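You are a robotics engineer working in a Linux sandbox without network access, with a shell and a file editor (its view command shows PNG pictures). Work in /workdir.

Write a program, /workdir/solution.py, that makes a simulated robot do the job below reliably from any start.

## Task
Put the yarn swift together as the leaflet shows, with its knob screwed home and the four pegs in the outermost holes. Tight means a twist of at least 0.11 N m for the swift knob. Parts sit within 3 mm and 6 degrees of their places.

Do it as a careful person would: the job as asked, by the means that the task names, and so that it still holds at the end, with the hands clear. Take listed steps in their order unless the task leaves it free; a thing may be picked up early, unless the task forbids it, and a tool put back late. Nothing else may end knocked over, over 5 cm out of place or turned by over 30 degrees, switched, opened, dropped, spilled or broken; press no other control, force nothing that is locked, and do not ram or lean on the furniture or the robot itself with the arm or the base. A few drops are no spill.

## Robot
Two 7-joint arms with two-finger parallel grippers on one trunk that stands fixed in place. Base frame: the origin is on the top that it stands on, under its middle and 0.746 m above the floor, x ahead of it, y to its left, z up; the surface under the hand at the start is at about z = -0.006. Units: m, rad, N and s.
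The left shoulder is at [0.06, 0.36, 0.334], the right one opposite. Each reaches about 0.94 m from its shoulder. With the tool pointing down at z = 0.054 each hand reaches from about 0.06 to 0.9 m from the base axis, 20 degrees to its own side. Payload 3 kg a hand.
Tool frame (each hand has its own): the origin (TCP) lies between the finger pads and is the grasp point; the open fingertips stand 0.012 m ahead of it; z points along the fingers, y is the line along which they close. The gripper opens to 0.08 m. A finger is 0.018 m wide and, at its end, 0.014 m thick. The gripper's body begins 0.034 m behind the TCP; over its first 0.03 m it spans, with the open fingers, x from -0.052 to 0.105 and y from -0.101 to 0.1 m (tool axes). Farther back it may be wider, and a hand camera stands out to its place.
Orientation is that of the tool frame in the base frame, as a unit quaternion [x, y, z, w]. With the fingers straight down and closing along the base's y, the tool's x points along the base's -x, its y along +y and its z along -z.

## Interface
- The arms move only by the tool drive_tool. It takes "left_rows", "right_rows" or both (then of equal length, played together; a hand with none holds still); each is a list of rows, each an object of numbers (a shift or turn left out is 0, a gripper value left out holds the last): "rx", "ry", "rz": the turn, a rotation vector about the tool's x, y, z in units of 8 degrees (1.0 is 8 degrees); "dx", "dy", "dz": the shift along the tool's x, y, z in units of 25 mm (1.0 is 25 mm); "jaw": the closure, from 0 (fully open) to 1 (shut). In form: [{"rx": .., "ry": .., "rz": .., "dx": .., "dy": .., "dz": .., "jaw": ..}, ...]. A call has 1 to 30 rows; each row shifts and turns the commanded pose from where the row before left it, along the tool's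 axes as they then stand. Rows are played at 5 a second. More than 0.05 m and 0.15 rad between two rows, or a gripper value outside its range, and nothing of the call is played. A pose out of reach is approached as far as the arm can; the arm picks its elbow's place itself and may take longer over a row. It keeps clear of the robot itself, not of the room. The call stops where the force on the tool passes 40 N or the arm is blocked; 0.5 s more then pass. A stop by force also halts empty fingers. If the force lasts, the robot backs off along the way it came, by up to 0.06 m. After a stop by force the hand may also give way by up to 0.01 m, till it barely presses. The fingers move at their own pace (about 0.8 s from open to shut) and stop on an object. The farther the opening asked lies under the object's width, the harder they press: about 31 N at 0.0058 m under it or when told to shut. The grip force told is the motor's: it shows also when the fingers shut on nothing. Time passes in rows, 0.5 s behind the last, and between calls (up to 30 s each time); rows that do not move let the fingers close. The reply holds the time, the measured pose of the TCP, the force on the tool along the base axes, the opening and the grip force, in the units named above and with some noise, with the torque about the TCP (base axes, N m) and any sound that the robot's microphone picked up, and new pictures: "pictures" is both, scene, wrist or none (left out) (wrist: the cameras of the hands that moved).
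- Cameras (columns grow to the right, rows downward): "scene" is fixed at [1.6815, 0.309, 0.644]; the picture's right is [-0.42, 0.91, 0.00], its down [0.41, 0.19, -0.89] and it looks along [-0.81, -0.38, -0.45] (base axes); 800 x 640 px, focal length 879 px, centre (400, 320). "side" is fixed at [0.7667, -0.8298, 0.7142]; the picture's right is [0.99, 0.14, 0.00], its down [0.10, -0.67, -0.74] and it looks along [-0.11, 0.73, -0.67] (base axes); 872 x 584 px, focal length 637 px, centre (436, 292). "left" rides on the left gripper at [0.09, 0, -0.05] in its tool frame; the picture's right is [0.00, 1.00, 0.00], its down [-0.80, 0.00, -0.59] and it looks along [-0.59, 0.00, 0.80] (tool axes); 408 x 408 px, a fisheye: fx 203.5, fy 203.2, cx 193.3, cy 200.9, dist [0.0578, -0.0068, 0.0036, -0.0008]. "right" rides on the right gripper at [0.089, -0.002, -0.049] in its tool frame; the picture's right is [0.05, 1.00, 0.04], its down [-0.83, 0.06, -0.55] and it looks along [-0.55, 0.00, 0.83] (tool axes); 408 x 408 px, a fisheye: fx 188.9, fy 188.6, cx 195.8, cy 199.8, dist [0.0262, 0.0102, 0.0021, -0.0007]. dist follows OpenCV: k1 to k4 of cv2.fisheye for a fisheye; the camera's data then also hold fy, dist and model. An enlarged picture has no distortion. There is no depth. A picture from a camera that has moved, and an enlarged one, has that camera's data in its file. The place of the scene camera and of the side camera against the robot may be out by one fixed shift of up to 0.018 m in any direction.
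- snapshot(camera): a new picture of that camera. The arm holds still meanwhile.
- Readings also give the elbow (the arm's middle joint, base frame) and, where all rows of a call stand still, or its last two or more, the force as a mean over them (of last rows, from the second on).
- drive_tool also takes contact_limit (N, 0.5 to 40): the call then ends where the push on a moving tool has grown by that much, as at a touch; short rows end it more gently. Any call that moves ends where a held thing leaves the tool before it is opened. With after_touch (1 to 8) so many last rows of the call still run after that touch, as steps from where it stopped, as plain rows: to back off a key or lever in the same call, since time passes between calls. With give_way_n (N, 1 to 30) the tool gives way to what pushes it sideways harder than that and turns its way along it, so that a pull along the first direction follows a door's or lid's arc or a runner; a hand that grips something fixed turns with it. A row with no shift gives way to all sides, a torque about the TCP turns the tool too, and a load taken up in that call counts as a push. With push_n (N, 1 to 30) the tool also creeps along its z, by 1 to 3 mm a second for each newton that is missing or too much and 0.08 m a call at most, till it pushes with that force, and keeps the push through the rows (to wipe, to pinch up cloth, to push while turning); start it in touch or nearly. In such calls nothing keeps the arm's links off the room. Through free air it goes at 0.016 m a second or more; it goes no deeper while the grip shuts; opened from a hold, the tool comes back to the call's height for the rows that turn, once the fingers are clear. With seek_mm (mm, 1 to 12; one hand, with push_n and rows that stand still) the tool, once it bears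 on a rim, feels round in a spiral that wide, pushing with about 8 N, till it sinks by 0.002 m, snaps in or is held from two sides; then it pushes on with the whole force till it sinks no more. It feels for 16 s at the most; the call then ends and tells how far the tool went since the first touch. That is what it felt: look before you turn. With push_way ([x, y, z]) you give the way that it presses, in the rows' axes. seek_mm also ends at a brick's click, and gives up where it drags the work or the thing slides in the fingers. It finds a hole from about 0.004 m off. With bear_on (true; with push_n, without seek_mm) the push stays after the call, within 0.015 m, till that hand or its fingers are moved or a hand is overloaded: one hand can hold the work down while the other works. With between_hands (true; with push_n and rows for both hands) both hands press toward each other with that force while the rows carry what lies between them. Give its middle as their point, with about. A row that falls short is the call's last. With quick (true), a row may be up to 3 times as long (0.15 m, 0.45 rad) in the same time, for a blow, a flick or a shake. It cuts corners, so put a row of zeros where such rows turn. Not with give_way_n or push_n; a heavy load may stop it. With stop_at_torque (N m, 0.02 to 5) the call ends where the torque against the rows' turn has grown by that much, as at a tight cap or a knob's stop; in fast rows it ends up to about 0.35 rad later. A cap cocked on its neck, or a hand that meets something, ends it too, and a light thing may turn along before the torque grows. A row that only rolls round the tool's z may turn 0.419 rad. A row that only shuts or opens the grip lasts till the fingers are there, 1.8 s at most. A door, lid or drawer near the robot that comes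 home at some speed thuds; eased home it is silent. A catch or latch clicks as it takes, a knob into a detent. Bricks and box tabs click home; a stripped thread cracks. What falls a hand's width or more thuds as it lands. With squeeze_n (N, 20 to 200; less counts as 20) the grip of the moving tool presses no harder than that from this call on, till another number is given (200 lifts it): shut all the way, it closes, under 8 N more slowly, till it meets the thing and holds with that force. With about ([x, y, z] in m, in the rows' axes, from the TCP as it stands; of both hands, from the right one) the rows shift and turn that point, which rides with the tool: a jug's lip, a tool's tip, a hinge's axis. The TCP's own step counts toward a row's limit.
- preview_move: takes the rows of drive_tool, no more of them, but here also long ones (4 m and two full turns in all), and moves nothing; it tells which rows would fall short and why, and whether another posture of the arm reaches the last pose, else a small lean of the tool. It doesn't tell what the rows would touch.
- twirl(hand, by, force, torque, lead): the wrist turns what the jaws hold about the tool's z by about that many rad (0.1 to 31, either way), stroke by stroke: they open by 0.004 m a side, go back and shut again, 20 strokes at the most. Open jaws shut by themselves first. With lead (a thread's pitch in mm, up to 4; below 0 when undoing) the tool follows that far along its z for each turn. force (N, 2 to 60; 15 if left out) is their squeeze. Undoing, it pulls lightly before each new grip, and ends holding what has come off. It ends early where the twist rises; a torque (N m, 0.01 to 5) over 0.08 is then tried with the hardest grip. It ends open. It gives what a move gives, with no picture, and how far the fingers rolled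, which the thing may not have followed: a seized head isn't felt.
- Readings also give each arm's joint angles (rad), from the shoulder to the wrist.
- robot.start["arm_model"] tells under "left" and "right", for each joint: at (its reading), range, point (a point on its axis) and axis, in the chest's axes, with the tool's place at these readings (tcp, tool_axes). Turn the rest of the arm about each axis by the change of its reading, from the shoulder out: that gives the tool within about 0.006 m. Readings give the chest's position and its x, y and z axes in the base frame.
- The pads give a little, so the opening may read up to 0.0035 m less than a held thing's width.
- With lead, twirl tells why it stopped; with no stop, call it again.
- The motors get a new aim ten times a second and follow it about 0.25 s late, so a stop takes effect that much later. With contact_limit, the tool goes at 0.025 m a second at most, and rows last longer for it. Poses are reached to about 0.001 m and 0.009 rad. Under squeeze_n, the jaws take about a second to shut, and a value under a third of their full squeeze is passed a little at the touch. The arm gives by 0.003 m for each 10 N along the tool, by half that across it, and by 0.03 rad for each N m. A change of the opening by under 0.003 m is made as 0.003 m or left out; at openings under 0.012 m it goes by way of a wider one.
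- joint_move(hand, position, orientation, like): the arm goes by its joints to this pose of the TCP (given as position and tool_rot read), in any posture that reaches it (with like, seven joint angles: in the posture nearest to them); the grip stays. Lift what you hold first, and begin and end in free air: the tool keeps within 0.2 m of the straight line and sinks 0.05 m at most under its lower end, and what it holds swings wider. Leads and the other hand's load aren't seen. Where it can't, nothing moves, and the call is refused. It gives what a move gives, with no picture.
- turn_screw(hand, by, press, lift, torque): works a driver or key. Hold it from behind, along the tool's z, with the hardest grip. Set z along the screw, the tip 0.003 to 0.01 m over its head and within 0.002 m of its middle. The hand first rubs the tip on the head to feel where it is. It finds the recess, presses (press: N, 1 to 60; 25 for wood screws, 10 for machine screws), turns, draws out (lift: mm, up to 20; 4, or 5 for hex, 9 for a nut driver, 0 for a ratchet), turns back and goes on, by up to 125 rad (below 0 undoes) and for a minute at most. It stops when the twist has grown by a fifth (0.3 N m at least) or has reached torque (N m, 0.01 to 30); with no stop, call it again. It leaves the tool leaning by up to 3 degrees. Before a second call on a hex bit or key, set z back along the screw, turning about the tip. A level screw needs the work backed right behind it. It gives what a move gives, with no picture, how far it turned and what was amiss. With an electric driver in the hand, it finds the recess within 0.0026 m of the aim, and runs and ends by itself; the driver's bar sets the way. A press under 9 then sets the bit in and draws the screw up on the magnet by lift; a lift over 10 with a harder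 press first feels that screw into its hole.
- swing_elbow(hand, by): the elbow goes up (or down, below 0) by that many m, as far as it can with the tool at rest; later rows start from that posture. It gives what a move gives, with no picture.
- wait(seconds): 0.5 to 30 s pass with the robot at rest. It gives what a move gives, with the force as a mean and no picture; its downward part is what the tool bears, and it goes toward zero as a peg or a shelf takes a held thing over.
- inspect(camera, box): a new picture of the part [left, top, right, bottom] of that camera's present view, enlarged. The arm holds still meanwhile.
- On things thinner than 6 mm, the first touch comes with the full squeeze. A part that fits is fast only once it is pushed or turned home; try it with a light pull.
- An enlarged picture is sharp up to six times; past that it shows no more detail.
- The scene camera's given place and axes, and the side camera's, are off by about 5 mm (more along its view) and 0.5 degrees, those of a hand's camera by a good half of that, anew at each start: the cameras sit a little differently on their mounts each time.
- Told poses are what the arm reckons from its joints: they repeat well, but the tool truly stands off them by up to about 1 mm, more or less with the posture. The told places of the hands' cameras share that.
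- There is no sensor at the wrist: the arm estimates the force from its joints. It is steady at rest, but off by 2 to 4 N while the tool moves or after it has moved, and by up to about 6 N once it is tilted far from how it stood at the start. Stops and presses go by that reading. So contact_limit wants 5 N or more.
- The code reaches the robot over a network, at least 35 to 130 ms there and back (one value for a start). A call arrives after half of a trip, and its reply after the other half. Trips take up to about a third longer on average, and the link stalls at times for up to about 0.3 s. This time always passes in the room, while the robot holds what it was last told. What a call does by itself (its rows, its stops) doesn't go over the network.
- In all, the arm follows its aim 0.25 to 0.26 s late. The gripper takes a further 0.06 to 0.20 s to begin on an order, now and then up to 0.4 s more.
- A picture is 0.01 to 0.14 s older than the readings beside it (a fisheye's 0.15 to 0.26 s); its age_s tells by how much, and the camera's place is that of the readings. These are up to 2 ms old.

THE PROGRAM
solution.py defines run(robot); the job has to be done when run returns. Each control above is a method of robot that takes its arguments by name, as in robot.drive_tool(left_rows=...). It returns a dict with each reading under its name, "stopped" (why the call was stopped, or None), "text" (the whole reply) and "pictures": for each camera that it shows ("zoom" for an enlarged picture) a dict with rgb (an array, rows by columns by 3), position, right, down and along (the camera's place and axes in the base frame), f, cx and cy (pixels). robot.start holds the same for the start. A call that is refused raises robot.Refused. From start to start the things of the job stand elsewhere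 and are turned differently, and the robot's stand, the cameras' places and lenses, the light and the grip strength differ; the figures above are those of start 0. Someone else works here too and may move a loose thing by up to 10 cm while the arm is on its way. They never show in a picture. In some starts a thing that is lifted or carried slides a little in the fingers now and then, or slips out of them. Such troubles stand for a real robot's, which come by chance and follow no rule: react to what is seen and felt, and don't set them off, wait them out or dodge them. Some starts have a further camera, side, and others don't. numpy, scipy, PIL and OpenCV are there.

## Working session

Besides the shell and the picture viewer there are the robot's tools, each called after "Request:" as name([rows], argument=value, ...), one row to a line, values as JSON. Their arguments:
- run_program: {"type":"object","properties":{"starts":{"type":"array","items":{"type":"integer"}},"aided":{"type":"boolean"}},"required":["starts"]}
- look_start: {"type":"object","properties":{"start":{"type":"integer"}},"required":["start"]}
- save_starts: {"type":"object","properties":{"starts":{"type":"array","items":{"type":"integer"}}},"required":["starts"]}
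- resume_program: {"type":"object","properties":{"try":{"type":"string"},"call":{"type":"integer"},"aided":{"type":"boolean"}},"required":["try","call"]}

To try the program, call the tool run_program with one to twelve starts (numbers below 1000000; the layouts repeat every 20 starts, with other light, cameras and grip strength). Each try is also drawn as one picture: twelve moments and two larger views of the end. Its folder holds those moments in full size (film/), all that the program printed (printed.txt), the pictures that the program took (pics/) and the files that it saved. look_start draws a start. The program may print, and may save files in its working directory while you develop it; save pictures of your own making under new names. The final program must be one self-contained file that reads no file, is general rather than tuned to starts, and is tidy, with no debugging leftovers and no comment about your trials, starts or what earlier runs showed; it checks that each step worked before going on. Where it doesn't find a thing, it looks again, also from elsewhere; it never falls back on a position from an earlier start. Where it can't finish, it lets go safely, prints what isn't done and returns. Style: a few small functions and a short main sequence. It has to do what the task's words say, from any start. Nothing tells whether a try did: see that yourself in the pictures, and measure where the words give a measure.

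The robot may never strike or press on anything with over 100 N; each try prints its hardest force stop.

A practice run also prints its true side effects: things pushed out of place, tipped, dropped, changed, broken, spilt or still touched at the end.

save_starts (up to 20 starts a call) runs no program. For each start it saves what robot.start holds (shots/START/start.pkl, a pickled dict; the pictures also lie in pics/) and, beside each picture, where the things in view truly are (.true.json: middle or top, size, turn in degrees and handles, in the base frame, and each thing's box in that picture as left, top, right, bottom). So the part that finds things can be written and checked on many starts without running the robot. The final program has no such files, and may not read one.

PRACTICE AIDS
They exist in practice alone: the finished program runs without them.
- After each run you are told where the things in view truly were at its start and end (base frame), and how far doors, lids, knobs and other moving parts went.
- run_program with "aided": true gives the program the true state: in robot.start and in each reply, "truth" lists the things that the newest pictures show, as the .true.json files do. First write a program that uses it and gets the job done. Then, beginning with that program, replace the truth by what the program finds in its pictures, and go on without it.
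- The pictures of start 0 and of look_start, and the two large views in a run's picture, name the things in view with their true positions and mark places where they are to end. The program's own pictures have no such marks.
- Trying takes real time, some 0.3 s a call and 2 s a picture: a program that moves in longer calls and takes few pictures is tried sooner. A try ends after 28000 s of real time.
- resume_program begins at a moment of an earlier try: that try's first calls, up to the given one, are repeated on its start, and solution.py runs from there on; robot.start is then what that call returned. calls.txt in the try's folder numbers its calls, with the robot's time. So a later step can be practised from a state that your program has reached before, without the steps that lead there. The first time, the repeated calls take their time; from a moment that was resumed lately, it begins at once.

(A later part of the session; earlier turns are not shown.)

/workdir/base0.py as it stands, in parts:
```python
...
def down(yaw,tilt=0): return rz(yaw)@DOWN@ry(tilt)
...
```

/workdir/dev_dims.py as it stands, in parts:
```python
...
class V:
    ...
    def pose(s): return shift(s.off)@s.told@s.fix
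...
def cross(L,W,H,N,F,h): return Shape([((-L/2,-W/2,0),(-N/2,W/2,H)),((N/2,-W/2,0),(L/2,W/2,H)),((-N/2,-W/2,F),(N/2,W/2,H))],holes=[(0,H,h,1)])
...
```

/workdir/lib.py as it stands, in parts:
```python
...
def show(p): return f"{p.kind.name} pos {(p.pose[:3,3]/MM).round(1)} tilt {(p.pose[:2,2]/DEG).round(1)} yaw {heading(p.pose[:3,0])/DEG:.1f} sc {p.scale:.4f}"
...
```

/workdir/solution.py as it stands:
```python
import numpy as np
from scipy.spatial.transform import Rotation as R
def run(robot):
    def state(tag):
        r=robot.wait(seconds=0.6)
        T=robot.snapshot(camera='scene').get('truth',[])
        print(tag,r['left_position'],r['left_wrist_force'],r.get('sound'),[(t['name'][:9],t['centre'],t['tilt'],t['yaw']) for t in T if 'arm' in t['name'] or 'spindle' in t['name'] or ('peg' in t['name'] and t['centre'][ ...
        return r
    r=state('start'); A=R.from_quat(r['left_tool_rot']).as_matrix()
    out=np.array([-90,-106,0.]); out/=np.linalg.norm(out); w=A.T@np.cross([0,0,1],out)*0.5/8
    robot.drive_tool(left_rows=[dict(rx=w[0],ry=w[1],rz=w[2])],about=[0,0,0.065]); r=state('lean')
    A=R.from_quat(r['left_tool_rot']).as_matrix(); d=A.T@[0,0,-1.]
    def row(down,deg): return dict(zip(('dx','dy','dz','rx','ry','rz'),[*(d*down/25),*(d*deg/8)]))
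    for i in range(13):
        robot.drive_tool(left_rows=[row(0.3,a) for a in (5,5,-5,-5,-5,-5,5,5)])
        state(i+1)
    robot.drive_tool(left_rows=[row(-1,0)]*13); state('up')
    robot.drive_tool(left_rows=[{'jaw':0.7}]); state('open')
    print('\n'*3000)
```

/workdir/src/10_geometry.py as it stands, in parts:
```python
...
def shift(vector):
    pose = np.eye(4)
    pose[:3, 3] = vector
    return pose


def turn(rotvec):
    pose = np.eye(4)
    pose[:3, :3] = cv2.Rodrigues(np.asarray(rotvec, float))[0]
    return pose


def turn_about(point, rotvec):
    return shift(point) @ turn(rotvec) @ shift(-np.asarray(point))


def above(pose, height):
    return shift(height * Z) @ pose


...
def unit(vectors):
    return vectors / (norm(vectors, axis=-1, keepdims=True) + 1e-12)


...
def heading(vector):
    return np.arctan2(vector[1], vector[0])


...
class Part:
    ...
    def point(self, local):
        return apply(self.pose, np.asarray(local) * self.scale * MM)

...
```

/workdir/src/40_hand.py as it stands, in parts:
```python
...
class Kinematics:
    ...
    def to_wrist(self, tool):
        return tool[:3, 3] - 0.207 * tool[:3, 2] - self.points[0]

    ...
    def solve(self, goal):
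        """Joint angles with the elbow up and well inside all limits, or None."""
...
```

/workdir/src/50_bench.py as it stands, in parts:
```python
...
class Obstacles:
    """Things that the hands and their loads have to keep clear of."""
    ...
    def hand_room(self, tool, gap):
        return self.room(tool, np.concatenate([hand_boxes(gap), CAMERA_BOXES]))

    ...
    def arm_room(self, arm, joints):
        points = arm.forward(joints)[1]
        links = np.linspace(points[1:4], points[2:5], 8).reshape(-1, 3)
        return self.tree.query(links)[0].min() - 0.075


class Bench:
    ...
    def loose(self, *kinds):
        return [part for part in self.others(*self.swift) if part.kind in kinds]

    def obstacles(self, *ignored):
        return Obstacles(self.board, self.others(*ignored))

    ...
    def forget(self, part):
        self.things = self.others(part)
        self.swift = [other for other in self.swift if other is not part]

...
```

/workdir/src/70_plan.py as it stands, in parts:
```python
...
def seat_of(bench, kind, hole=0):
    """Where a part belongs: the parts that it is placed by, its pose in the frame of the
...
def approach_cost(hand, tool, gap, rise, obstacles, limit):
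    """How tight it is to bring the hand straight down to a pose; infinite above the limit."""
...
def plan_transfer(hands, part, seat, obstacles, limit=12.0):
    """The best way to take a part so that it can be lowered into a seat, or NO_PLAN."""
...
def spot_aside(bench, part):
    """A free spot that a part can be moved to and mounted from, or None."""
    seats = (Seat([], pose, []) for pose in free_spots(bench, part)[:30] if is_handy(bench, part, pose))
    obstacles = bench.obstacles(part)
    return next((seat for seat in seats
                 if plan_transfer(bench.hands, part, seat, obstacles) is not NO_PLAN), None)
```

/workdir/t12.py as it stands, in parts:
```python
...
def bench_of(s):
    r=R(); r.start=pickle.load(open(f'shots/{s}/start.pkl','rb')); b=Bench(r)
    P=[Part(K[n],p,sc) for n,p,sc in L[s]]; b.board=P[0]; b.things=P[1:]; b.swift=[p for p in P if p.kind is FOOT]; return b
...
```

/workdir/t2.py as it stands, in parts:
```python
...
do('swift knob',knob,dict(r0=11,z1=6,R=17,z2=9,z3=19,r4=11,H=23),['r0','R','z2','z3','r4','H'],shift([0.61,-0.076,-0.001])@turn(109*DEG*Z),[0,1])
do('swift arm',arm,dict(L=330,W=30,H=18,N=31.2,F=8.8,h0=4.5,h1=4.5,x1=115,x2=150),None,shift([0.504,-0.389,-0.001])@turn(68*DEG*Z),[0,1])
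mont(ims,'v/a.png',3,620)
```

Request:
resume_program(try="019_start14", call=448, aided=true)

```text
start 14: the program ran to its end; ended at 832 s after 50 calls; force stops 0; side effects: the hand isn't clear of swift peg3; picture: runs/023_start14/film.png
truly, at the start (base frame, m): cross foot middle [0.394, -0.165, 0.008], turned 75.0 degrees; turned spacer middle [0.449, -0.296, 0.017], turned -131.0 degrees; swift arm middle [0.58, -0.269, 0.007], turned -119.0 degrees; swift arm middle [0.814, -0.008, 0.007], turned -128.0 degrees; nylon ring middle [0.441, -0.403, 0.003], turned -165.0 degrees; skein peg middle [0.675, 0.098, 0.046], turned 53.0 degrees; skein peg middle [0.699, 0.132, 0.046], turned 53.0 degrees; skein peg middle [0.724, 0.165, 0.046], turned 53.0 degrees; skein peg middle [0.749, 0.199, 0.046], turned 47.0 degrees; swift knob middle [0.716, 0.04, 0.01], turned 131.0 degrees; spindle foot middle [0.623, -0.095, 0.046], turned 53.0 degrees; green project board middle [0.649, -0.114, 0.004], turned 53.0 degrees; yarn swift leaflet middle [0.325, 0.053, 0.124], turned 51.0 degrees
truly, at the end (base frame, m): cross foot middle [0.623, -0.094, 0.01], turned -39.0 degrees; turned spacer middle [0.624, -0.093, 0.04], turned -121.0 degrees; swift arm middle [0.624, -0.094, 0.067], turned -131.0 degrees; swift arm middle [0.624, -0.094, 0.067], turned -41.0 degrees; nylon ring middle [0.624, -0.094, 0.079], turned -170.0 degrees; skein peg middle [0.675, 0.098, 0.046], turned 53.0 degrees; skein peg middle [0.7, 0.132, 0.046], turned 53.0 degrees; skein peg middle [0.725, 0.165, 0.046], turned 53.0 degrees; skein peg middle [0.533, -0.199, 0.106], turned 70.0 degrees; swift knob middle [0.623, -0.094, 0.094], turned -3.0 degrees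; spindle foot middle [0.623, -0.094, 0.046], turned 49.0 degrees; green project board middle [0.65, -0.114, 0.004], turned 53.0 degrees; yarn swift leaflet middle [0.325, 0.053, 0.124], turned 51.0 degrees
```

```bash
cd /workdir && grep . runs/023_start14/printed.txt | grep -v '^None None' | sed "s/'swift arm', //g; s/'skein peg', /P/; s/'spindle f', /F/" | cut -c1-400
```

```text
start [0.533, -0.2007, 0.1412] [-0.2, 0.6, 1.2] None [([0.623, -0.095, 0.067], 0, -131.0), ([0.623, -0.095, 0.067], 180, -41.0), (P[0.534, -0.199, 0.123], 1, 71.0), (F[0.623, -0.094, 0.046], 0, 49.0)]
lean [0.5324, -0.2011, 0.1411] [-0.5, 0.7, 1.4] None [([0.623, -0.095, 0.067], 0, -131.0), ([0.623, -0.095, 0.067], 180, -41.0), (P[0.533, -0.199, 0.124], 0, 71.0), (F[0.623, -0.094, 0.046], 0, 49.0)]
1 [0.5326, -0.2012, 0.139] [-0.3, 1.4, 0.6] None [([0.623, -0.095, 0.067], 0, -131.0), ([0.623, -0.095, 0.067], 180, -41.0), (P[0.533, -0.2, 0.121], 0, 71.0), (F[0.623, -0.094, 0.046], 0, 49.0)]
2 [0.5325, -0.2014, 0.1365] [-0.7, 0.5, 1.5] None [([0.623, -0.095, 0.067], 0, -131.0), ([0.623, -0.095, 0.067], 180, -41.0), (P[0.533, -0.2, 0.119], 0, 71.0), (F[0.623, -0.094, 0.046], 0, 49.0)]
3 [0.5328, -0.2015, 0.1342] [0.4, 0.8, 1.3] None [([0.624, -0.094, 0.067], 1, -130.0), ([0.623, -0.095, 0.067], 180, -40.0), (P[0.533, -0.2, 0.116], 0, 70.0), (F[0.623, -0.094, 0.046], 0, 49.0)]
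4 [0.5327, -0.2014, 0.132] [-0.1, 0.2, 0.5] None [([0.624, -0.094, 0.067], 2, -130.0), ([0.624, -0.094, 0.067], 178, -40.0), (P[0.533, -0.2, 0.114], 0, 71.0), (F[0.623, -0.094, 0.046], 0, 49.0)]
5 [0.5328, -0.2016, 0.1294] [-1.2, 0.1, 1.8] None [([0.624, -0.094, 0.067], 3, -130.0), ([0.624, -0.094, 0.067], 177, -40.0), (P[0.533, -0.2, 0.112], 0, 71.0), (F[0.623, -0.094, 0.046], 0, 49.0)]
6 [0.5324, -0.2016, 0.127] [1.0, 0.9, 2.3] None [([0.624, -0.094, 0.067], 3, -130.0), ([0.623, -0.094, 0.067], 177, -40.0), (P[0.533, -0.2, 0.109], 0, 70.0), (F[0.623, -0.094, 0.046], 0, 49.0)]
7 [0.5319, -0.2009, 0.1245] [-0.3, 0.6, 2.1] None [([0.624, -0.094, 0.067], 3, -131.0), ([0.623, -0.094, 0.067], 177, -41.0), (P[0.533, -0.199, 0.107], 0, 70.0), (F[0.623, -0.094, 0.046], 0, 49.0)]
8 [0.5321, -0.2014, 0.1224] [0.0, 0.3, 3.1] None [([0.624, -0.094, 0.067], 3, -131.0), ([0.623, -0.094, 0.067], 177, -40.0), (P[0.533, -0.2, 0.105], 0, 70.0), (F[0.623, -0.094, 0.046], 0, 49.0)]
9 [0.5325, -0.2015, 0.1197] [-1.0, 0.6, 3.6] None [([0.624, -0.094, 0.068], 3, -131.0), ([0.623, -0.094, 0.067], 177, -40.0), (P[0.533, -0.2, 0.102], 0, 71.0), (F[0.623, -0.094, 0.046], 0, 49.0)]
10 [0.5322, -0.2014, 0.1182] [-1.0, 0.8, 4.0] None [([0.624, -0.094, 0.067], 3, -131.0), ([0.623, -0.094, 0.067], 177, -40.0), (P[0.533, -0.2, 0.1], 0, 71.0), (F[0.623, -0.094, 0.046], 0, 49.0)]
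11 [0.5326, -0.2018, 0.1158] [0.6, -0.2, 5.7] None [([0.624, -0.094, 0.068], 4, -130.0), ([0.623, -0.094, 0.067], 176, -40.0), (P[0.533, -0.2, 0.098], 0, 71.0), (F[0.623, -0.094, 0.046], 0, 49.0)]
12 [0.5327, -0.2021, 0.1154] [-0.2, -0.3, 6.5] None [([0.624, -0.094, 0.068], 4, -130.0), ([0.623, -0.094, 0.067], 176, -40.0), (P[0.534, -0.2, 0.098], 1, 71.0), (F[0.623, -0.094, 0.046], 0, 49.0)]
13 [0.5328, -0.2025, 0.1145] [-1.3, -1.5, 9.2] None [([0.624, -0.094, 0.068], 4, -130.0), ([0.624, -0.094, 0.067], 176, -40.0), (P[0.534, -0.201, 0.097], 1, 71.0), (F[0.623, -0.094, 0.046], 0, 49.0)]
up [0.5321, -0.2012, 0.1227] [0.2, 0.1, -0.4] None [([0.624, -0.094, 0.067], 0, -131.0), ([0.624, -0.094, 0.067], 180, -41.0), (P[0.533, -0.199, 0.105], 1, 70.0), (F[0.623, -0.094, 0.046], 0, 49.0)]
open [0.5321, -0.2012, 0.1227] [-0.2, 0.1, -0.5] None [([0.624, -0.094, 0.067], 0, -131.0), ([0.624, -0.094, 0.067], 180, -41.0), (P[0.533, -0.199, 0.106], 0, 70.0), (F[0.623, -0.094, 0.046], 0, 49.0)]
```

```bash
cd /workdir && grep -n -e 'Looking again' -e draw_nearer runs/019_start1/printed.txt | head -20; grep -n -m1 -B6 -A22 '>> draw_nearer' runs/019_start1/printed.txt | cut -c1-220; grep 'TRUTH swift arm' runs/019_start1/printed.txt | uniq | grep -v '0.6' | uniq; ls shots/1/pics
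```

```text
182:>> draw_nearer upper arm
191:Looking again, as the upper arm lay too far off and was drawn nearer.
233:>> draw_nearer upper arm
241:Looking again, as the upper arm lay too far off and was drawn nearer.
282:>> draw_nearer upper arm
290:Looking again, as the upper arm lay too far off and was drawn nearer.
331:>> draw_nearer upper arm
339:Looking again, as the upper arm lay too far off and was drawn nearer.
380:>> draw_nearer upper arm
388:Looking again, as the upper arm lay too far off and was drawn nearer.
429:>> draw_nearer upper arm
437:Looking again, as the upper arm lay too far off and was drawn nearer.
478:>> draw_nearer upper arm
486:Looking again, as the upper arm lay too far off and was drawn nearer.
527:>> draw_nearer upper arm
535:Looking again, as the upper arm lay too far off and was drawn nearer.
576:>> draw_nearer upper arm
584:Looking again, as the upper arm lay too far off and was drawn nearer.
625:>> draw_nearer upper arm
633:Looking again, as the upper arm lay too far off and was drawn nearer.
176->> transfer upper arm
177->> approach upper arm
178-<< approach NO_PLAN cpu 0.1
179-<< transfer False upper arm [907.9 101.4  -1.1] tilt [-0.  0.] yaw 89.3 off [131.2 228.1 -64.4] cpu 0.1
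180->> spot_aside upper arm
181-<< spot_aside None cpu 5.8
182:>> draw_nearer upper arm
183-  t286.2 jump right [ 370. -540.  380.] yaw -0 lean 0 gap 41.3 dq 0.00
184-  t290.0 jump left [912. 231.  62.] yaw -9 lean 28 gap 80.0 dq 0.05
185-  t291.8 gap 0.0 -> 0.0 grip 18.4 F [1.5 0.3 0.3] 
186-  t296.6 drive left False [912. 231.  26.] d [0.36 0.01 7.86] r [ 0.15 -0.11 -0.12] F [-0.1 -0.1  0.4] gap 0.0 stopped in row 21 (left hand): the force on the tool changed by as much as was asked; the commanded pose 
187-  t297.4 drive left True [912. 232.  31.] d [-0.5  0.1  2. ] r [-0.01 -0.11  0.  ] F [ 1.4 -0.6  2.7] gap 0.0  
188-  t299.7 drive left True [882. 236.  31.] d [-0.59  0.42  0.01] r [-0.  0.  0.] F [ 1.3 -0.1  0. ] gap 0.0  
189-  t300.7 gap 12.0 -> 12.0 grip 0.1 F [ 1.4 -0.1  0.1] 
190-  t302.4 drive left True [882. 236. 101.] d [-0.67 -0.04 -0.35] r [-0.  0.  0.] F [0.9 0.7 1.3] gap 12.0  
191-Looking again, as the upper arm lay too far off and was drawn nearer.
192-  t306.5 gap 24.0 -> 24.0 grip 0.1 F [1.  0.6 1.2] 
193-  t309.1 drive left True [882. 236. 211.] d [-0.08  0.76 -0.51] r [-0.  0.  0.] F [ 1.6  0.4 -1. ] gap 24.0  
194-TRUTH cross foot [0.733, -0.096, 0.012] -12.0 0
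195-TRUTH turned spacer [0.734, -0.097, 0.044] -53.0 0
196-TRUTH swift arm [0.734, -0.096, 0.072] -102.0 0
197-TRUTH swift arm [0.906, 0.101, 0.009] -90.0 180
198-TRUTH nylon ring [0.706, -0.355, 0.004] 56.0 0
199-TRUTH skein peg [0.671, 0.112, 0.049] 88.0 0
200-TRUTH skein peg [0.705, 0.156, 0.051] -54.0 0
201-TRUTH skein peg [0.714, 0.199, 0.051] 78.0 0
202-TRUTH skein peg [0.7, 0.248, 0.049] -28.0 0
203-TRUTH swift knob [0.617, -0.399, 0.012] -56.0 0
204-TRUTH green project board [0.767, -0.103, 0.005] 78.0 0
TRUTH swift arm [0.906, 0.101, 0.009] -90.0 180
TRUTH swift arm [0.905, 0.102, 0.009] -90.0 180
TRUTH swift arm [0.904, 0.102, 0.009] -89.0 180
TRUTH swift arm [0.902, 0.102, 0.009] -89.0 180
TRUTH swift arm [0.902, 0.103, 0.009] -88.0 180
TRUTH swift arm [0.901, 0.103, 0.009] -88.0 180
TRUTH swift arm [0.9, 0.103, 0.009] -87.0 180
TRUTH swift arm [0.9, 0.113, 0.009] -86.0 180
TRUTH swift arm [0.899, 0.119, 0.009] -86.0 180
000_left.json
000_left.png
000_left.true.json
000_right.json
000_right.png
000_right.true.json
000_scene.json
000_scene.png
000_scene.true.json
000_side.json
000_side.png
000_side.true.json
```

View /workdir/runs/019_start1/film.png

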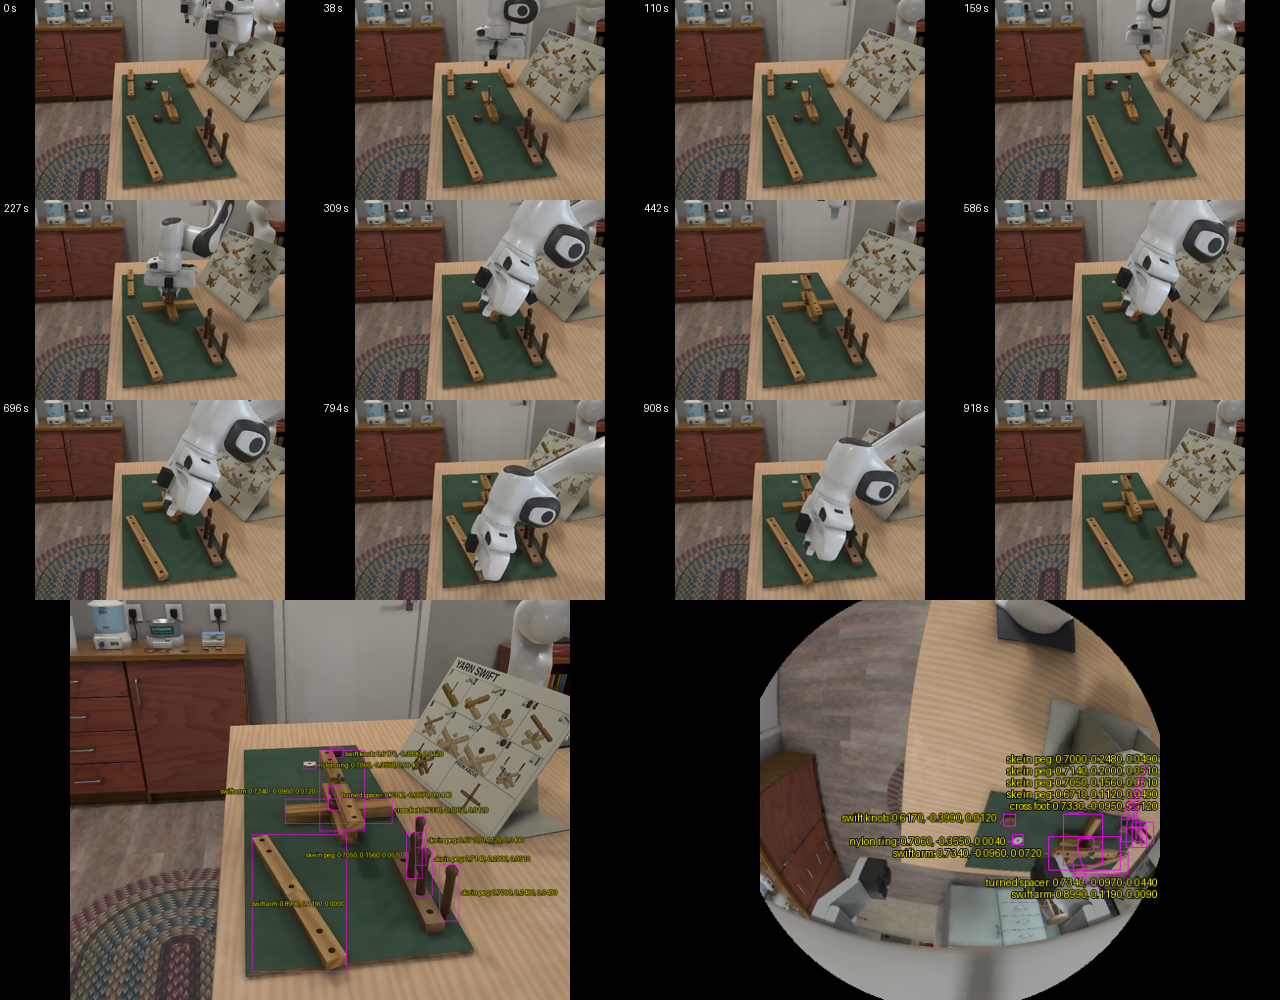

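```bash
cd /workdir && sed -n 1,30p t12.py; cat > /tmp/t.py <<'E'
import sys; sys.path.insert(0,'/workdir'); sys.argv=sys.argv[:1]
from t12 import *
b=bench_of(1); bar=b.loose(UPPER_ARM)[0]; print(show(bar))
hand=b.hands[1]; obstacles=b.obstacles(bar)
ends=[bar.point(bar.shape.bounds[1]*[s*0.85,0,1]) for s in (-1,1)]; end=min(ends,key=lambda e:norm(e-hand.shoulder))
out=unit((end-hand.shoulder)*[1,1,0])
for name,p in (('top',end),('hook',end+0.024*out-0.012*Z)):
  for flip in (0,1):
    for lean in range(20,56,4):
        tool=shift(p)@turn(heading(out)*Z)@turn(-lean*DEG*Y)@POINT_DOWN@shift(-FINGER_CORNER)@turn(flip*np.pi*Z)
        q=hand.arm.solve(tool)
        if q is not None: print(name,flip,lean,q.round(2),[round(obstacles.hand_room(shift(-d*out)@tool,0)/MM) for d in np.arange(0,0.13,0.02)],[round(obstacles.arm_room(hand.arm,hand.arm.solve(shift(-d*out)@tool))/MM) for d in (0,0.1)])
far=bar.centre+(bar.centre-end)*0.4
for d in (0.02,0.04,0.06,0.08,0.1):
    a=d/norm(end-far)*np.sign(np.cross(end-far,-out)[2]); m=bar.at(turn_about(far,a*Z)@bar.pose)
    old=bar.pose; bar.pose=m.pose
    print(d,show(m),plan_transfer(b.hands,bar,seat_of(b,UPPER_ARM),obstacles).cost,spot_aside(b,bar) is not None); bar.pose=old
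E
python /tmp/t.py; grep -n -E ' (28[6-9]|29[0-9])\.[0-9] s' runs/019_start1/calls.txt
```

```text
from lib import *
L=pickle.load(open('layouts.pkl','rb'))
K={k.name:k for k in (FOOT,CROSS,SPACER,LOWER_ARM,UPPER_ARM,RING,KNOB,PEG,RACK,BOARD,LEAFLET)}
class R: pass
def bench_of(s):
    r=R(); r.start=pickle.load(open(f'shots/{s}/start.pkl','rb')); b=Bench(r)
    P=[Part(K[n],p,sc) for n,p,sc in L[s]]; b.board=P[0]; b.things=P[1:]; b.swift=[p for p in P if p.kind is FOOT]; return b
def transfer(b,part,seat):
    plan=plan_transfer(b.hands,part,seat,b.obstacles(part))
    if plan is NO_PLAN: out.append(part.kind.name[:2]+' NONE'); return False
    out.append(f"{part.kind.name[:2] if seat.anchors else '>'+part.kind.name[:2].upper()} {plan.hand.side[0]}{plan.cost:.1f}")
    part.pose=pose_of(seat); return True
import lib; lib.transfer=transfer
if __name__=='__main__':
  for s in map(int,sys.argv[1:]):
    b=bench_of(s); out=[]; t=time.time()
    b.board.pose[2,3]=b.swift[0].pose[2,3]
    for p in b.things[2:]: p.pose=shift((b.obstacles().floor(p.cloud)-p.cloud[:,2]).max(initial=0)*Z)@p.pose
    try:
        for k in STACK[1:]:
            if k in (CROSS,LOWER_ARM): make_way(b)
            if b.loose(k): mount(b,k)
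        while b.loose(PEG): mount(b,PEG)
    except Trouble as e: out.append(str(e))
    print(s,'|'.join(out),round(time.time()-t),flush=True)
upper arm pos [907.5 101.    0.2] tilt [-0.3 -0.3] yaw 89.6 sc 0.9850
top 0 24 [ 0.14  1.36  0.    0.77  0.    0.59 -0.  ] [42, 24, 6, 0, 0, 0, 0] [27, 32]
209:209 286.2 s joint_move
210:210 290.0 s joint_move
211:211 291.8 s drive_tool
212:212 296.6 s drive_tool
213:213 297.4 s drive_tool
214:214 299.7 s drive_toolTraceback (most recent call last):
  File "/tmp/t.py", line 12, in <module>
    if q is not None: print(name,flip,lean,q.round(2),[round(obstacles.hand_room(shift(-d*out)@tool,0)/MM) for d in np.arange(0,0.13,0.02)],[round(obstacles.arm_room(hand.arm,hand.arm.solve(shift(-d*out)@tool))/MM) for d in (0,0.1)])
                                                                                                                                                   ~~~~~~~~~~~~~~~~~~^^^^^^^^^^^^^^^^^^^^^^^^^^^^^^^^^^^^^^^^^^^^^
  File "/workdir/src/50_bench.py", line 41, in arm_room
    points = arm.forward(joints)[1]
             ~~~~~~~~~~~^^^^^^^^
  File "/workdir/src/40_hand.py", line 26, in forward
    for point, axis, angle in zip(self.points, self.axes, joints - self.zero):
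                                                          ~~~~~~~^~~~~~~~~~~
TypeError: unsupported operand type(s) for -: 'NoneType' and 'float'
```

```bash
cd /workdir && sed -i 's/\[round(obstacles.arm_room(hand.arm,hand.arm.solve(shift(-d\*out)@tool))\/MM) for d in (0,0.1)\]/[None if (j:=hand.arm.solve(shift(-d*out)@tool)) is None else round(obstacles.arm_room(hand.arm,j)\/MM) for d in (0,0.04,0.08)]/' /tmp/t.py && python /tmp/t.py
```

```text
upper arm pos [907.5 101.    0.2] tilt [-0.3 -0.3] yaw 89.6 sc 0.9850
top 0 24 [ 0.14  1.36  0.    0.77  0.    0.59 -0.  ] [42, 24, 6, 0, 0, 0, 0] [27, 19, 24]
top 0 28 [ 0.14  1.31  0.    0.9   0.    0.45 -0.  ] [37, 20, 2, 0, 0, 0, 0] [13, 7, 17]
top 0 32 [ 0.14  1.28  0.    0.99  0.    0.32 -0.  ] [0, 0, 0, 0, 0, 0, 0] [-2, -4, None]
top 0 36 [ 0.14  1.27  0.    1.05  0.    0.2  -0.  ] [0, 0, 0, 0, 0, 0, 0] [-16, None, None]
top 1 24 [ 0.14  1.36  0.    0.77  0.    0.59 -3.14] [60, 53, 35, 19, 14, 16, 0] [28, 19, 24]
top 1 28 [ 0.14  1.31  0.    0.9   0.    0.45 -3.14] [60, 44, 26, 9, 6, 8, 0] [13, 7, 17]
top 1 32 [ 0.14  1.28  0.    0.99  0.    0.32 -3.14] [51, 34, 17, 0, 2, 4, 0] [-2, -4, None]
top 1 36 [ 0.14  1.27  0.    1.05  0.    0.2  -3.14] [39, 23, 7, 0, 0, 0, 0] [-16, None, None]
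hook 0 36 [ 0.14  1.48  0.    0.67  0.    0.36 -0.  ] [0, 0, 0, 0, 0, 0, 0] [-18, -29, None]
hook 0 40 [ 0.14  1.45  0.    0.77  0.    0.22 -0.  ] [0, 0, 0, 0, 0, 0, 0] [-33, None, None]
hook 0 44 [ 0.14  1.45  0.    0.82  0.    0.11 -0.  ] [0, 0, 0, 0, 0, 0, 0] [-46, None, None]
hook 1 36 [ 0.14  1.49  0.    0.66  0.    0.36 -3.14] [58, 39, 20, 3, 0, 0, 0] [-18, -29, None]
hook 1 40 [ 0.14  1.45  0.    0.76  0.    0.23 -3.14] [51, 31, 11, 0, 0, 0, 0] [-33, None, None]
hook 1 44 [ 0.14  1.45  0.    0.81  0.    0.11 -3.14] [46, 26, 7, 0, 0, 0, 0] [-46, None, None]
0.02 upper arm pos [901.8 100.7   0.2] tilt [-0.3 -0.3] yaw 95.5 sc 0.9850 inf False
0.04 upper arm pos [896.2  99.9   0.2] tilt [-0.3 -0.4] yaw 101.4 sc 0.9850 10.031982974943018 True
0.06 upper arm pos [890.7  98.5   0.2] tilt [-0.2 -0.4] yaw 107.3 sc 0.9850 4.380272219439122 True
0.08 upper arm pos [885.3  96.5   0.2] tilt [-0.2 -0.4] yaw 113.2 sc 0.9850 3.079927495004511 True
0.1 upper arm pos [880.2  94.    0.2] tilt [-0.1 -0.4] yaw 119.1 sc 0.9850 2.524614061611163 True
```

```bash
cd /workdir && cat > /tmp/t2.py <<'E'
import sys; sys.path.insert(0,'/workdir'); sys.argv=sys.argv[:1]
from t12 import *
b=bench_of(1); bar=b.loose(UPPER_ARM)[0]; hand=b.hands[1]
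end=bar.point([130,0,18]); out=unit((end-hand.shoulder)*[1,1,0])
tool=shift(end)@turn(heading(out)*Z)@turn(-24*DEG*Y)@POINT_DOWN@shift(-FINGER_CORNER)@turn(np.pi*Z)
S=[dict(hand='left',position=t[:3,3].tolist(),like=hand.arm.solve(t).tolist(),orientation=Rotation.from_matrix(t[:3,:3]).as_quat().tolist()) for t in (above(tool,0.25),above(tool,0.02))]
open('solution.py','w').write(f'''
import numpy as np
def run(robot):
    def state(tag):
        r=robot.wait(seconds=0.6)
        T=robot.snapshot(camera='scene').get('truth',[])
        print(tag,r['left_position'],r['left_wrist_force'],[(t['centre'],t['tilt'],t['yaw']) for t in T if 'arm' in t['name']])
    for s in {S}: robot.joint_move(**s)
    A=np.array({tool[:3,:3].tolist()}); down=A.T@[0,0,-1.]; pull=-A.T@{out.tolist()}
    row=lambda v:dict(zip(('dx','dy','dz'),(v/25).tolist()))
    robot.drive_tool(left_rows=[{{'jaw':1}}]); state('shut')
    robot.drive_tool(left_rows=[row(down*1.5)]*20,contact_limit=7); state('touch')
    for i in range(3):
        r=robot.drive_tool(left_rows=[{{}}]*8+[row(pull*2)]*12,push_n=10,push_way=down.tolist()); print(r['left_wrist_force'],r['stopped']); state('pull')
    print('\\n'*3000)
''')
E
python /tmp/t2.py
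```

```text
(no output)
```

Request:
resume_program(try="019_start1", call=209, aided=true)

```text
start 1: the program ran to its end; ended at 318 s after 17 calls; force stops 0; side effects: swift board is still touched; picture: runs/024_start1/film.png
truly, at the start (base frame, m): cross foot middle [0.527, -0.37, 0.004], turned 77.0 degrees; turned spacer middle [0.754, -0.308, 0.02], turned -99.0 degrees; swift arm middle [0.824, -0.385, 0.009], turned -103.0 degrees; swift arm middle [0.907, 0.101, 0.009], turned -91.0 degrees; nylon ring middle [0.706, -0.355, 0.004], turned 56.0 degrees; skein peg middle [0.671, 0.112, 0.049], turned 88.0 degrees; skein peg middle [0.705, 0.156, 0.051], turned -54.0 degrees; skein peg middle [0.714, 0.199, 0.051], turned 78.0 degrees; skein peg middle [0.7, 0.248, 0.049], turned -28.0 degrees; swift knob middle [0.808, -0.023, 0.012], turned 155.0 degrees; spindle foot middle [0.733, -0.096, 0.05], turned 78.0 degrees; yarn swift leaflet middle [0.392, -0.115, 0.125], turned 88.0 degrees; green project board middle [0.767, -0.103, 0.005], turned 78.0 degrees
truly, at the end (base frame, m): cross foot middle [0.733, -0.095, 0.012], turned -12.0 degrees; turned spacer middle [0.734, -0.097, 0.044], turned -53.0 degrees; swift arm middle [0.734, -0.096, 0.072], turned -102.0 degrees; swift arm middle [0.883, 0.104, 0.015], turned -93.0 degrees; nylon ring middle [0.706, -0.355, 0.004], turned 56.0 degrees; skein peg middle [0.671, 0.112, 0.049], turned 88.0 degrees; skein peg middle [0.705, 0.156, 0.051], turned -54.0 degrees; skein peg middle [0.714, 0.2, 0.051], turned 78.0 degrees; skein peg middle [0.7, 0.248, 0.049], turned -28.0 degrees; swift knob middle [0.617, -0.399, 0.012], turned -56.0 degrees; green project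 board middle [0.767, -0.103, 0.005], turned 78.0 degrees; spindle foot middle [0.733, -0.096, 0.05], turned 78.0 degrees
```

```bash
cd /workdir && grep . runs/024_start1/printed.txt | cut -c1-400
```

```text
shut [0.9117, 0.2292, 0.0534] [0.7, 0.1, 0.1] [([0.734, -0.096, 0.072], 0, -102.0), ([0.907, 0.101, 0.009], 180, -91.0)]
touch [0.9118, 0.229, 0.0331] [0.7, 0.7, 0.4] [([0.734, -0.096, 0.072], 0, -102.0), ([0.907, 0.101, 0.009], 180, -91.0)]
[-0.6, -2.4, 8.5] None
pull [0.89, 0.2305, 0.0325] [-0.6, -2.5, 8.3] [([0.734, -0.096, 0.072], 0, -102.0), ([0.902, 0.101, 0.014], 156, -91.0)]
[1.6, -0.5, 0.7] None
pull [0.8652, 0.2356, 0.0222] [1.2, -0.3, 0.4] [([0.734, -0.096, 0.072], 0, -102.0), ([0.883, 0.104, 0.015], 90, -92.0)]
[9.0, -1.2, 9.3] None
pull [0.8456, 0.2391, 0.0155] [6.1, -1.0, 11.0] [([0.734, -0.096, 0.072], 0, -102.0), ([0.883, 0.104, 0.015], 90, -93.0)]
```

```bash
cd /workdir && cat > /tmp/t.py <<'E'
import sys; sys.path.insert(0,'/workdir'); sys.argv=sys.argv[:1]
from t12 import *
b=bench_of(1); bar=b.loose(UPPER_ARM)[0]; print(show(bar)); b.board.pose[2,3]=0
b.forget(b.loose(KNOB)[0])
obstacles=b.obstacles(bar)
for extra in (0,0.02,0.04):
  res=[]
  for hand,x,yaw,pitch in itertools.product(b.hands,(-120,120),(45,135,225,315),range(-40,41,5)):
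    tool=shift(extra*X)@bar.pose@shift(np.array([x,0,18])*MM)@turn(yaw*DEG*Z)@turn(pitch*DEG*Y)@POINT_DOWN
    pulled=shift(0.06*unit((hand.shoulder-tool[:3,3])*[1,1,0]))@tool
    c=[approach_cost(hand,t,OPEN,0.04,obstacles,np.inf) for t in (tool,pulled)]
    if c[0]<np.inf: res.append((sum(c),c,hand.side,x,yaw,pitch,obstacles.hand_room(pulled,OPEN)))
  print(extra)
  for r in sorted(res)[:6]: print(r)
E
python /tmp/t.py
```

```text
upper arm pos [907.5 101.    0.2] tilt [-0.3 -0.3] yaw 89.6 sc 0.9850
0
0.02
0.04
```

```bash
cd /workdir && cat > /tmp/t.py <<'E'
import sys; sys.path.insert(0,'/workdir'); sys.argv=sys.argv[:1]
from t12 import *
b=bench_of(1); bar=b.loose(UPPER_ARM)[0]; print(show(bar)); b.board.pose[2,3]=0
b.forget(b.loose(KNOB)[0])
obstacles=b.obstacles(bar); hand=b.hands[1]; print(hand.arm.limits.round(2).tolist())
room=hand.arm.room; hand.arm.room=lambda j:1; hand.arm.may_reach=lambda g:True
for x,yaw,pitch in itertools.product((120,),(45,135,225,315),range(-50,51,10)):
    tool=bar.pose@shift(np.array([x,0,18])*MM)@turn(yaw*DEG*Z)@turn(pitch*DEG*Y)@POINT_DOWN
    pulled=shift(0.06*unit((hand.shoulder-tool[:3,3])*[1,1,0]))@tool
    q=hand.arm.solve(tool)
    if q is not None: print(yaw,pitch,q.round(2),round(room(q),2),round(norm(hand.arm.to_wrist(tool)),3),[round(obstacles.hand_room(t,OPEN)/MM) for t in (tool,pulled)],round(obstacles.arm_room(hand.arm,q)/MM))
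E
python /tmp/t.py
```

```text
upper arm pos [907.5 101.    0.2] tilt [-0.3 -0.3] yaw 89.6 sc 0.9850
[[-2.86, 2.86], [-1.73, 1.73], [-2.86, 2.86], [0.1, 3.04], [-2.86, 2.86], [-0.58, 3.12], [-3.65, 2.08]]
45 30 [0.13 1.45 0.   0.63 0.5  0.69 2.15] -0.11 0.789 [50, 0] 20
45 40 [0.14 1.37 0.   0.81 0.86 0.54 1.82] 0.19 0.771 [37, 0] 4
45 50 [0.14 1.36 0.   0.85 1.25 0.51 1.47] 0.23 0.759 [24, 0] -2
225 -50 [ 0.14  1.36  0.    0.85  1.25  0.51 -1.67] 0.23 0.759 [0, 0] -2
225 -40 [ 0.14  1.37  0.    0.81  0.86  0.54 -1.32] 0.19 0.771 [0, 0] 4
225 -30 [ 0.13  1.45  0.    0.64  0.5   0.69 -1.  ] 0.02 0.789 [0, 0] 20
```

```bash
cd /workdir && cat > /tmp/t.py <<'E'
import sys; sys.path.insert(0,'/workdir'); sys.argv=sys.argv[:1]
from t12 import *
b=bench_of(1); bar=b.loose(UPPER_ARM)[0]; print(show(bar)); b.board.pose[2,3]=0
b.forget(b.loose(KNOB)[0])
obstacles=b.obstacles(bar); hand=b.hands[1]; alone=Obstacles(b.board,[bar])
for x,yaw,pitch in itertools.product((130,145),(40,45,50,55),range(20,46,5)):
    tool=bar.pose@shift(np.array([x,0,18])*MM)@turn(yaw*DEG*Z)@turn(pitch*DEG*Y)@POINT_DOWN
    d=unit((hand.shoulder-tool[:3,3])*[1,1,0])
    q=hand.arm.solve(tool)
    if q is not None: print(x,yaw,pitch,q.round(2),round(hand.arm.room(q),2),round(alone.hand_room(tool,OPEN)/MM,1),[round(obstacles.hand_room(shift(p*d)@tool,OPEN)/MM) for p in np.arange(0,0.081,0.01)],[round(obstacles.arm_room(hand.arm,j)/MM) for p in (0,0.03,0.06) if (j:=hand.arm.solve(shift(p*d)@tool)) is not None])
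E
python /tmp/t.py
```

```text
upper arm pos [907.5 101.    0.2] tilt [-0.3 -0.3] yaw 89.6 sc 0.9850
130 40 35 [0.11 1.43 0.   0.68 0.68 0.68 1.9 ] 0.06 8.0 [56, 49, 41, 31, 22, 12, 4, 0, 0] [22, 18, 20]
130 40 40 [0.11 1.4  0.   0.75 0.85 0.63 1.75] 0.13 7.4 [49, 46, 36, 26, 16, 7, 0, 0, 0] [17, 15, 19]
130 40 45 [0.1  1.38 0.   0.79 1.03 0.61 1.59] 0.17 6.8 [39, 37, 34, 24, 15, 7, 0, 0, 0] [13, 14, 20]
130 45 35 [0.12 1.39 0.   0.77 0.68 0.59 1.97] 0.07 5.4 [45, 38, 31, 24, 18, 12, 6, 1, 0] [14, 11, 15]
130 45 40 [0.12 1.36 0.   0.82 0.87 0.54 1.8 ] 0.2 5.0 [43, 36, 30, 24, 18, 11, 4, 0, 0] [8, 8, 15]
130 45 45 [0.12 1.36 0.   0.85 1.06 0.52 1.63] 0.23 4.2 [35, 32, 30, 24, 17, 8, 0, 0, 0] [4, 8, 15]
130 50 40 [0.14 1.35 0.   0.87 0.87 0.46 1.87] 0.17 2.4 [32, 24, 18, 12, 7, 2, 0, 0, 0] [-1, 3, 11]
130 50 45 [0.14 1.34 0.   0.88 1.09 0.43 1.67] 0.26 1.5 [32, 24, 18, 13, 7, 2, 0, 0, 0] [-4, 3, 13]
130 55 40 [0.15 1.33 0.   0.9  0.86 0.38 1.95] 0.09 0.0 [27, 18, 8, 0, 0, 0, 0, 0, 0] [-8, -2, 9]
130 55 45 [0.16 1.33 0.   0.91 1.1  0.35 1.73] 0.25 0.0 [25, 16, 8, 1, 0, 0, 0, 0, 0] [-10, 0, 12]
145 40 35 [0.09 1.41 0.   0.7  0.69 0.69 1.88] 0.08 8.0 [60, 51, 41, 31, 22, 13, 5, 0, 0] [29, 24, 25]
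145 40 40 [0.09 1.39 0.   0.77 0.86 0.64 1.72] 0.15 7.4 [55, 47, 37, 28, 19, 12, 5, 0, 0] [24, 22, 25]
145 40 45 [0.08 1.37 0.   0.8  1.03 0.62 1.57] 0.18 6.9 [47, 44, 36, 27, 19, 12, 5, 0, 0] [21, 21, 25]
145 45 35 [0.1  1.37 0.   0.79 0.7  0.6  1.94] 0.1 5.3 [54, 47, 41, 31, 21, 12, 3, 0, 0] [20, 16, 19]
145 45 40 [0.1  1.36 0.   0.83 0.88 0.55 1.77] 0.21 4.5 [48, 46, 36, 26, 16, 7, 0, 0, 0] [14, 14, 19]
145 45 45 [0.1  1.35 0.   0.86 1.07 0.53 1.6 ] 0.24 3.6 [38, 37, 33, 24, 15, 6, 0, 0, 0] [11, 14, 20]
145 50 35 [0.11 1.35 0.   0.84 0.69 0.52 2.02] 0.02 2.2 [43, 36, 29, 24, 18, 13, 7, 2, 0] [11, 9, 13]
145 50 40 [0.12 1.34 0.   0.88 0.89 0.47 1.84] 0.2 1.5 [40, 34, 29, 23, 18, 11, 3, 0, 0] [5, 7, 14]
145 50 45 [0.12 1.33 0.   0.9  1.1  0.45 1.64] 0.28 0.8 [34, 32, 29, 23, 16, 8, 0, 0, 0] [2, 7, 15]
145 55 40 [0.14 1.32 0.   0.92 0.88 0.39 1.92] 0.12 0.0 [30, 22, 17, 11, 6, 2, 0, 0, 0] [-4, 0, 10]
145 55 45 [0.14 1.32 0.   0.92 1.11 0.36 1.7 ] 0.26 0.0 [30, 23, 17, 11, 6, 2, 0, 0, 0] [-7, 2, 13]
```

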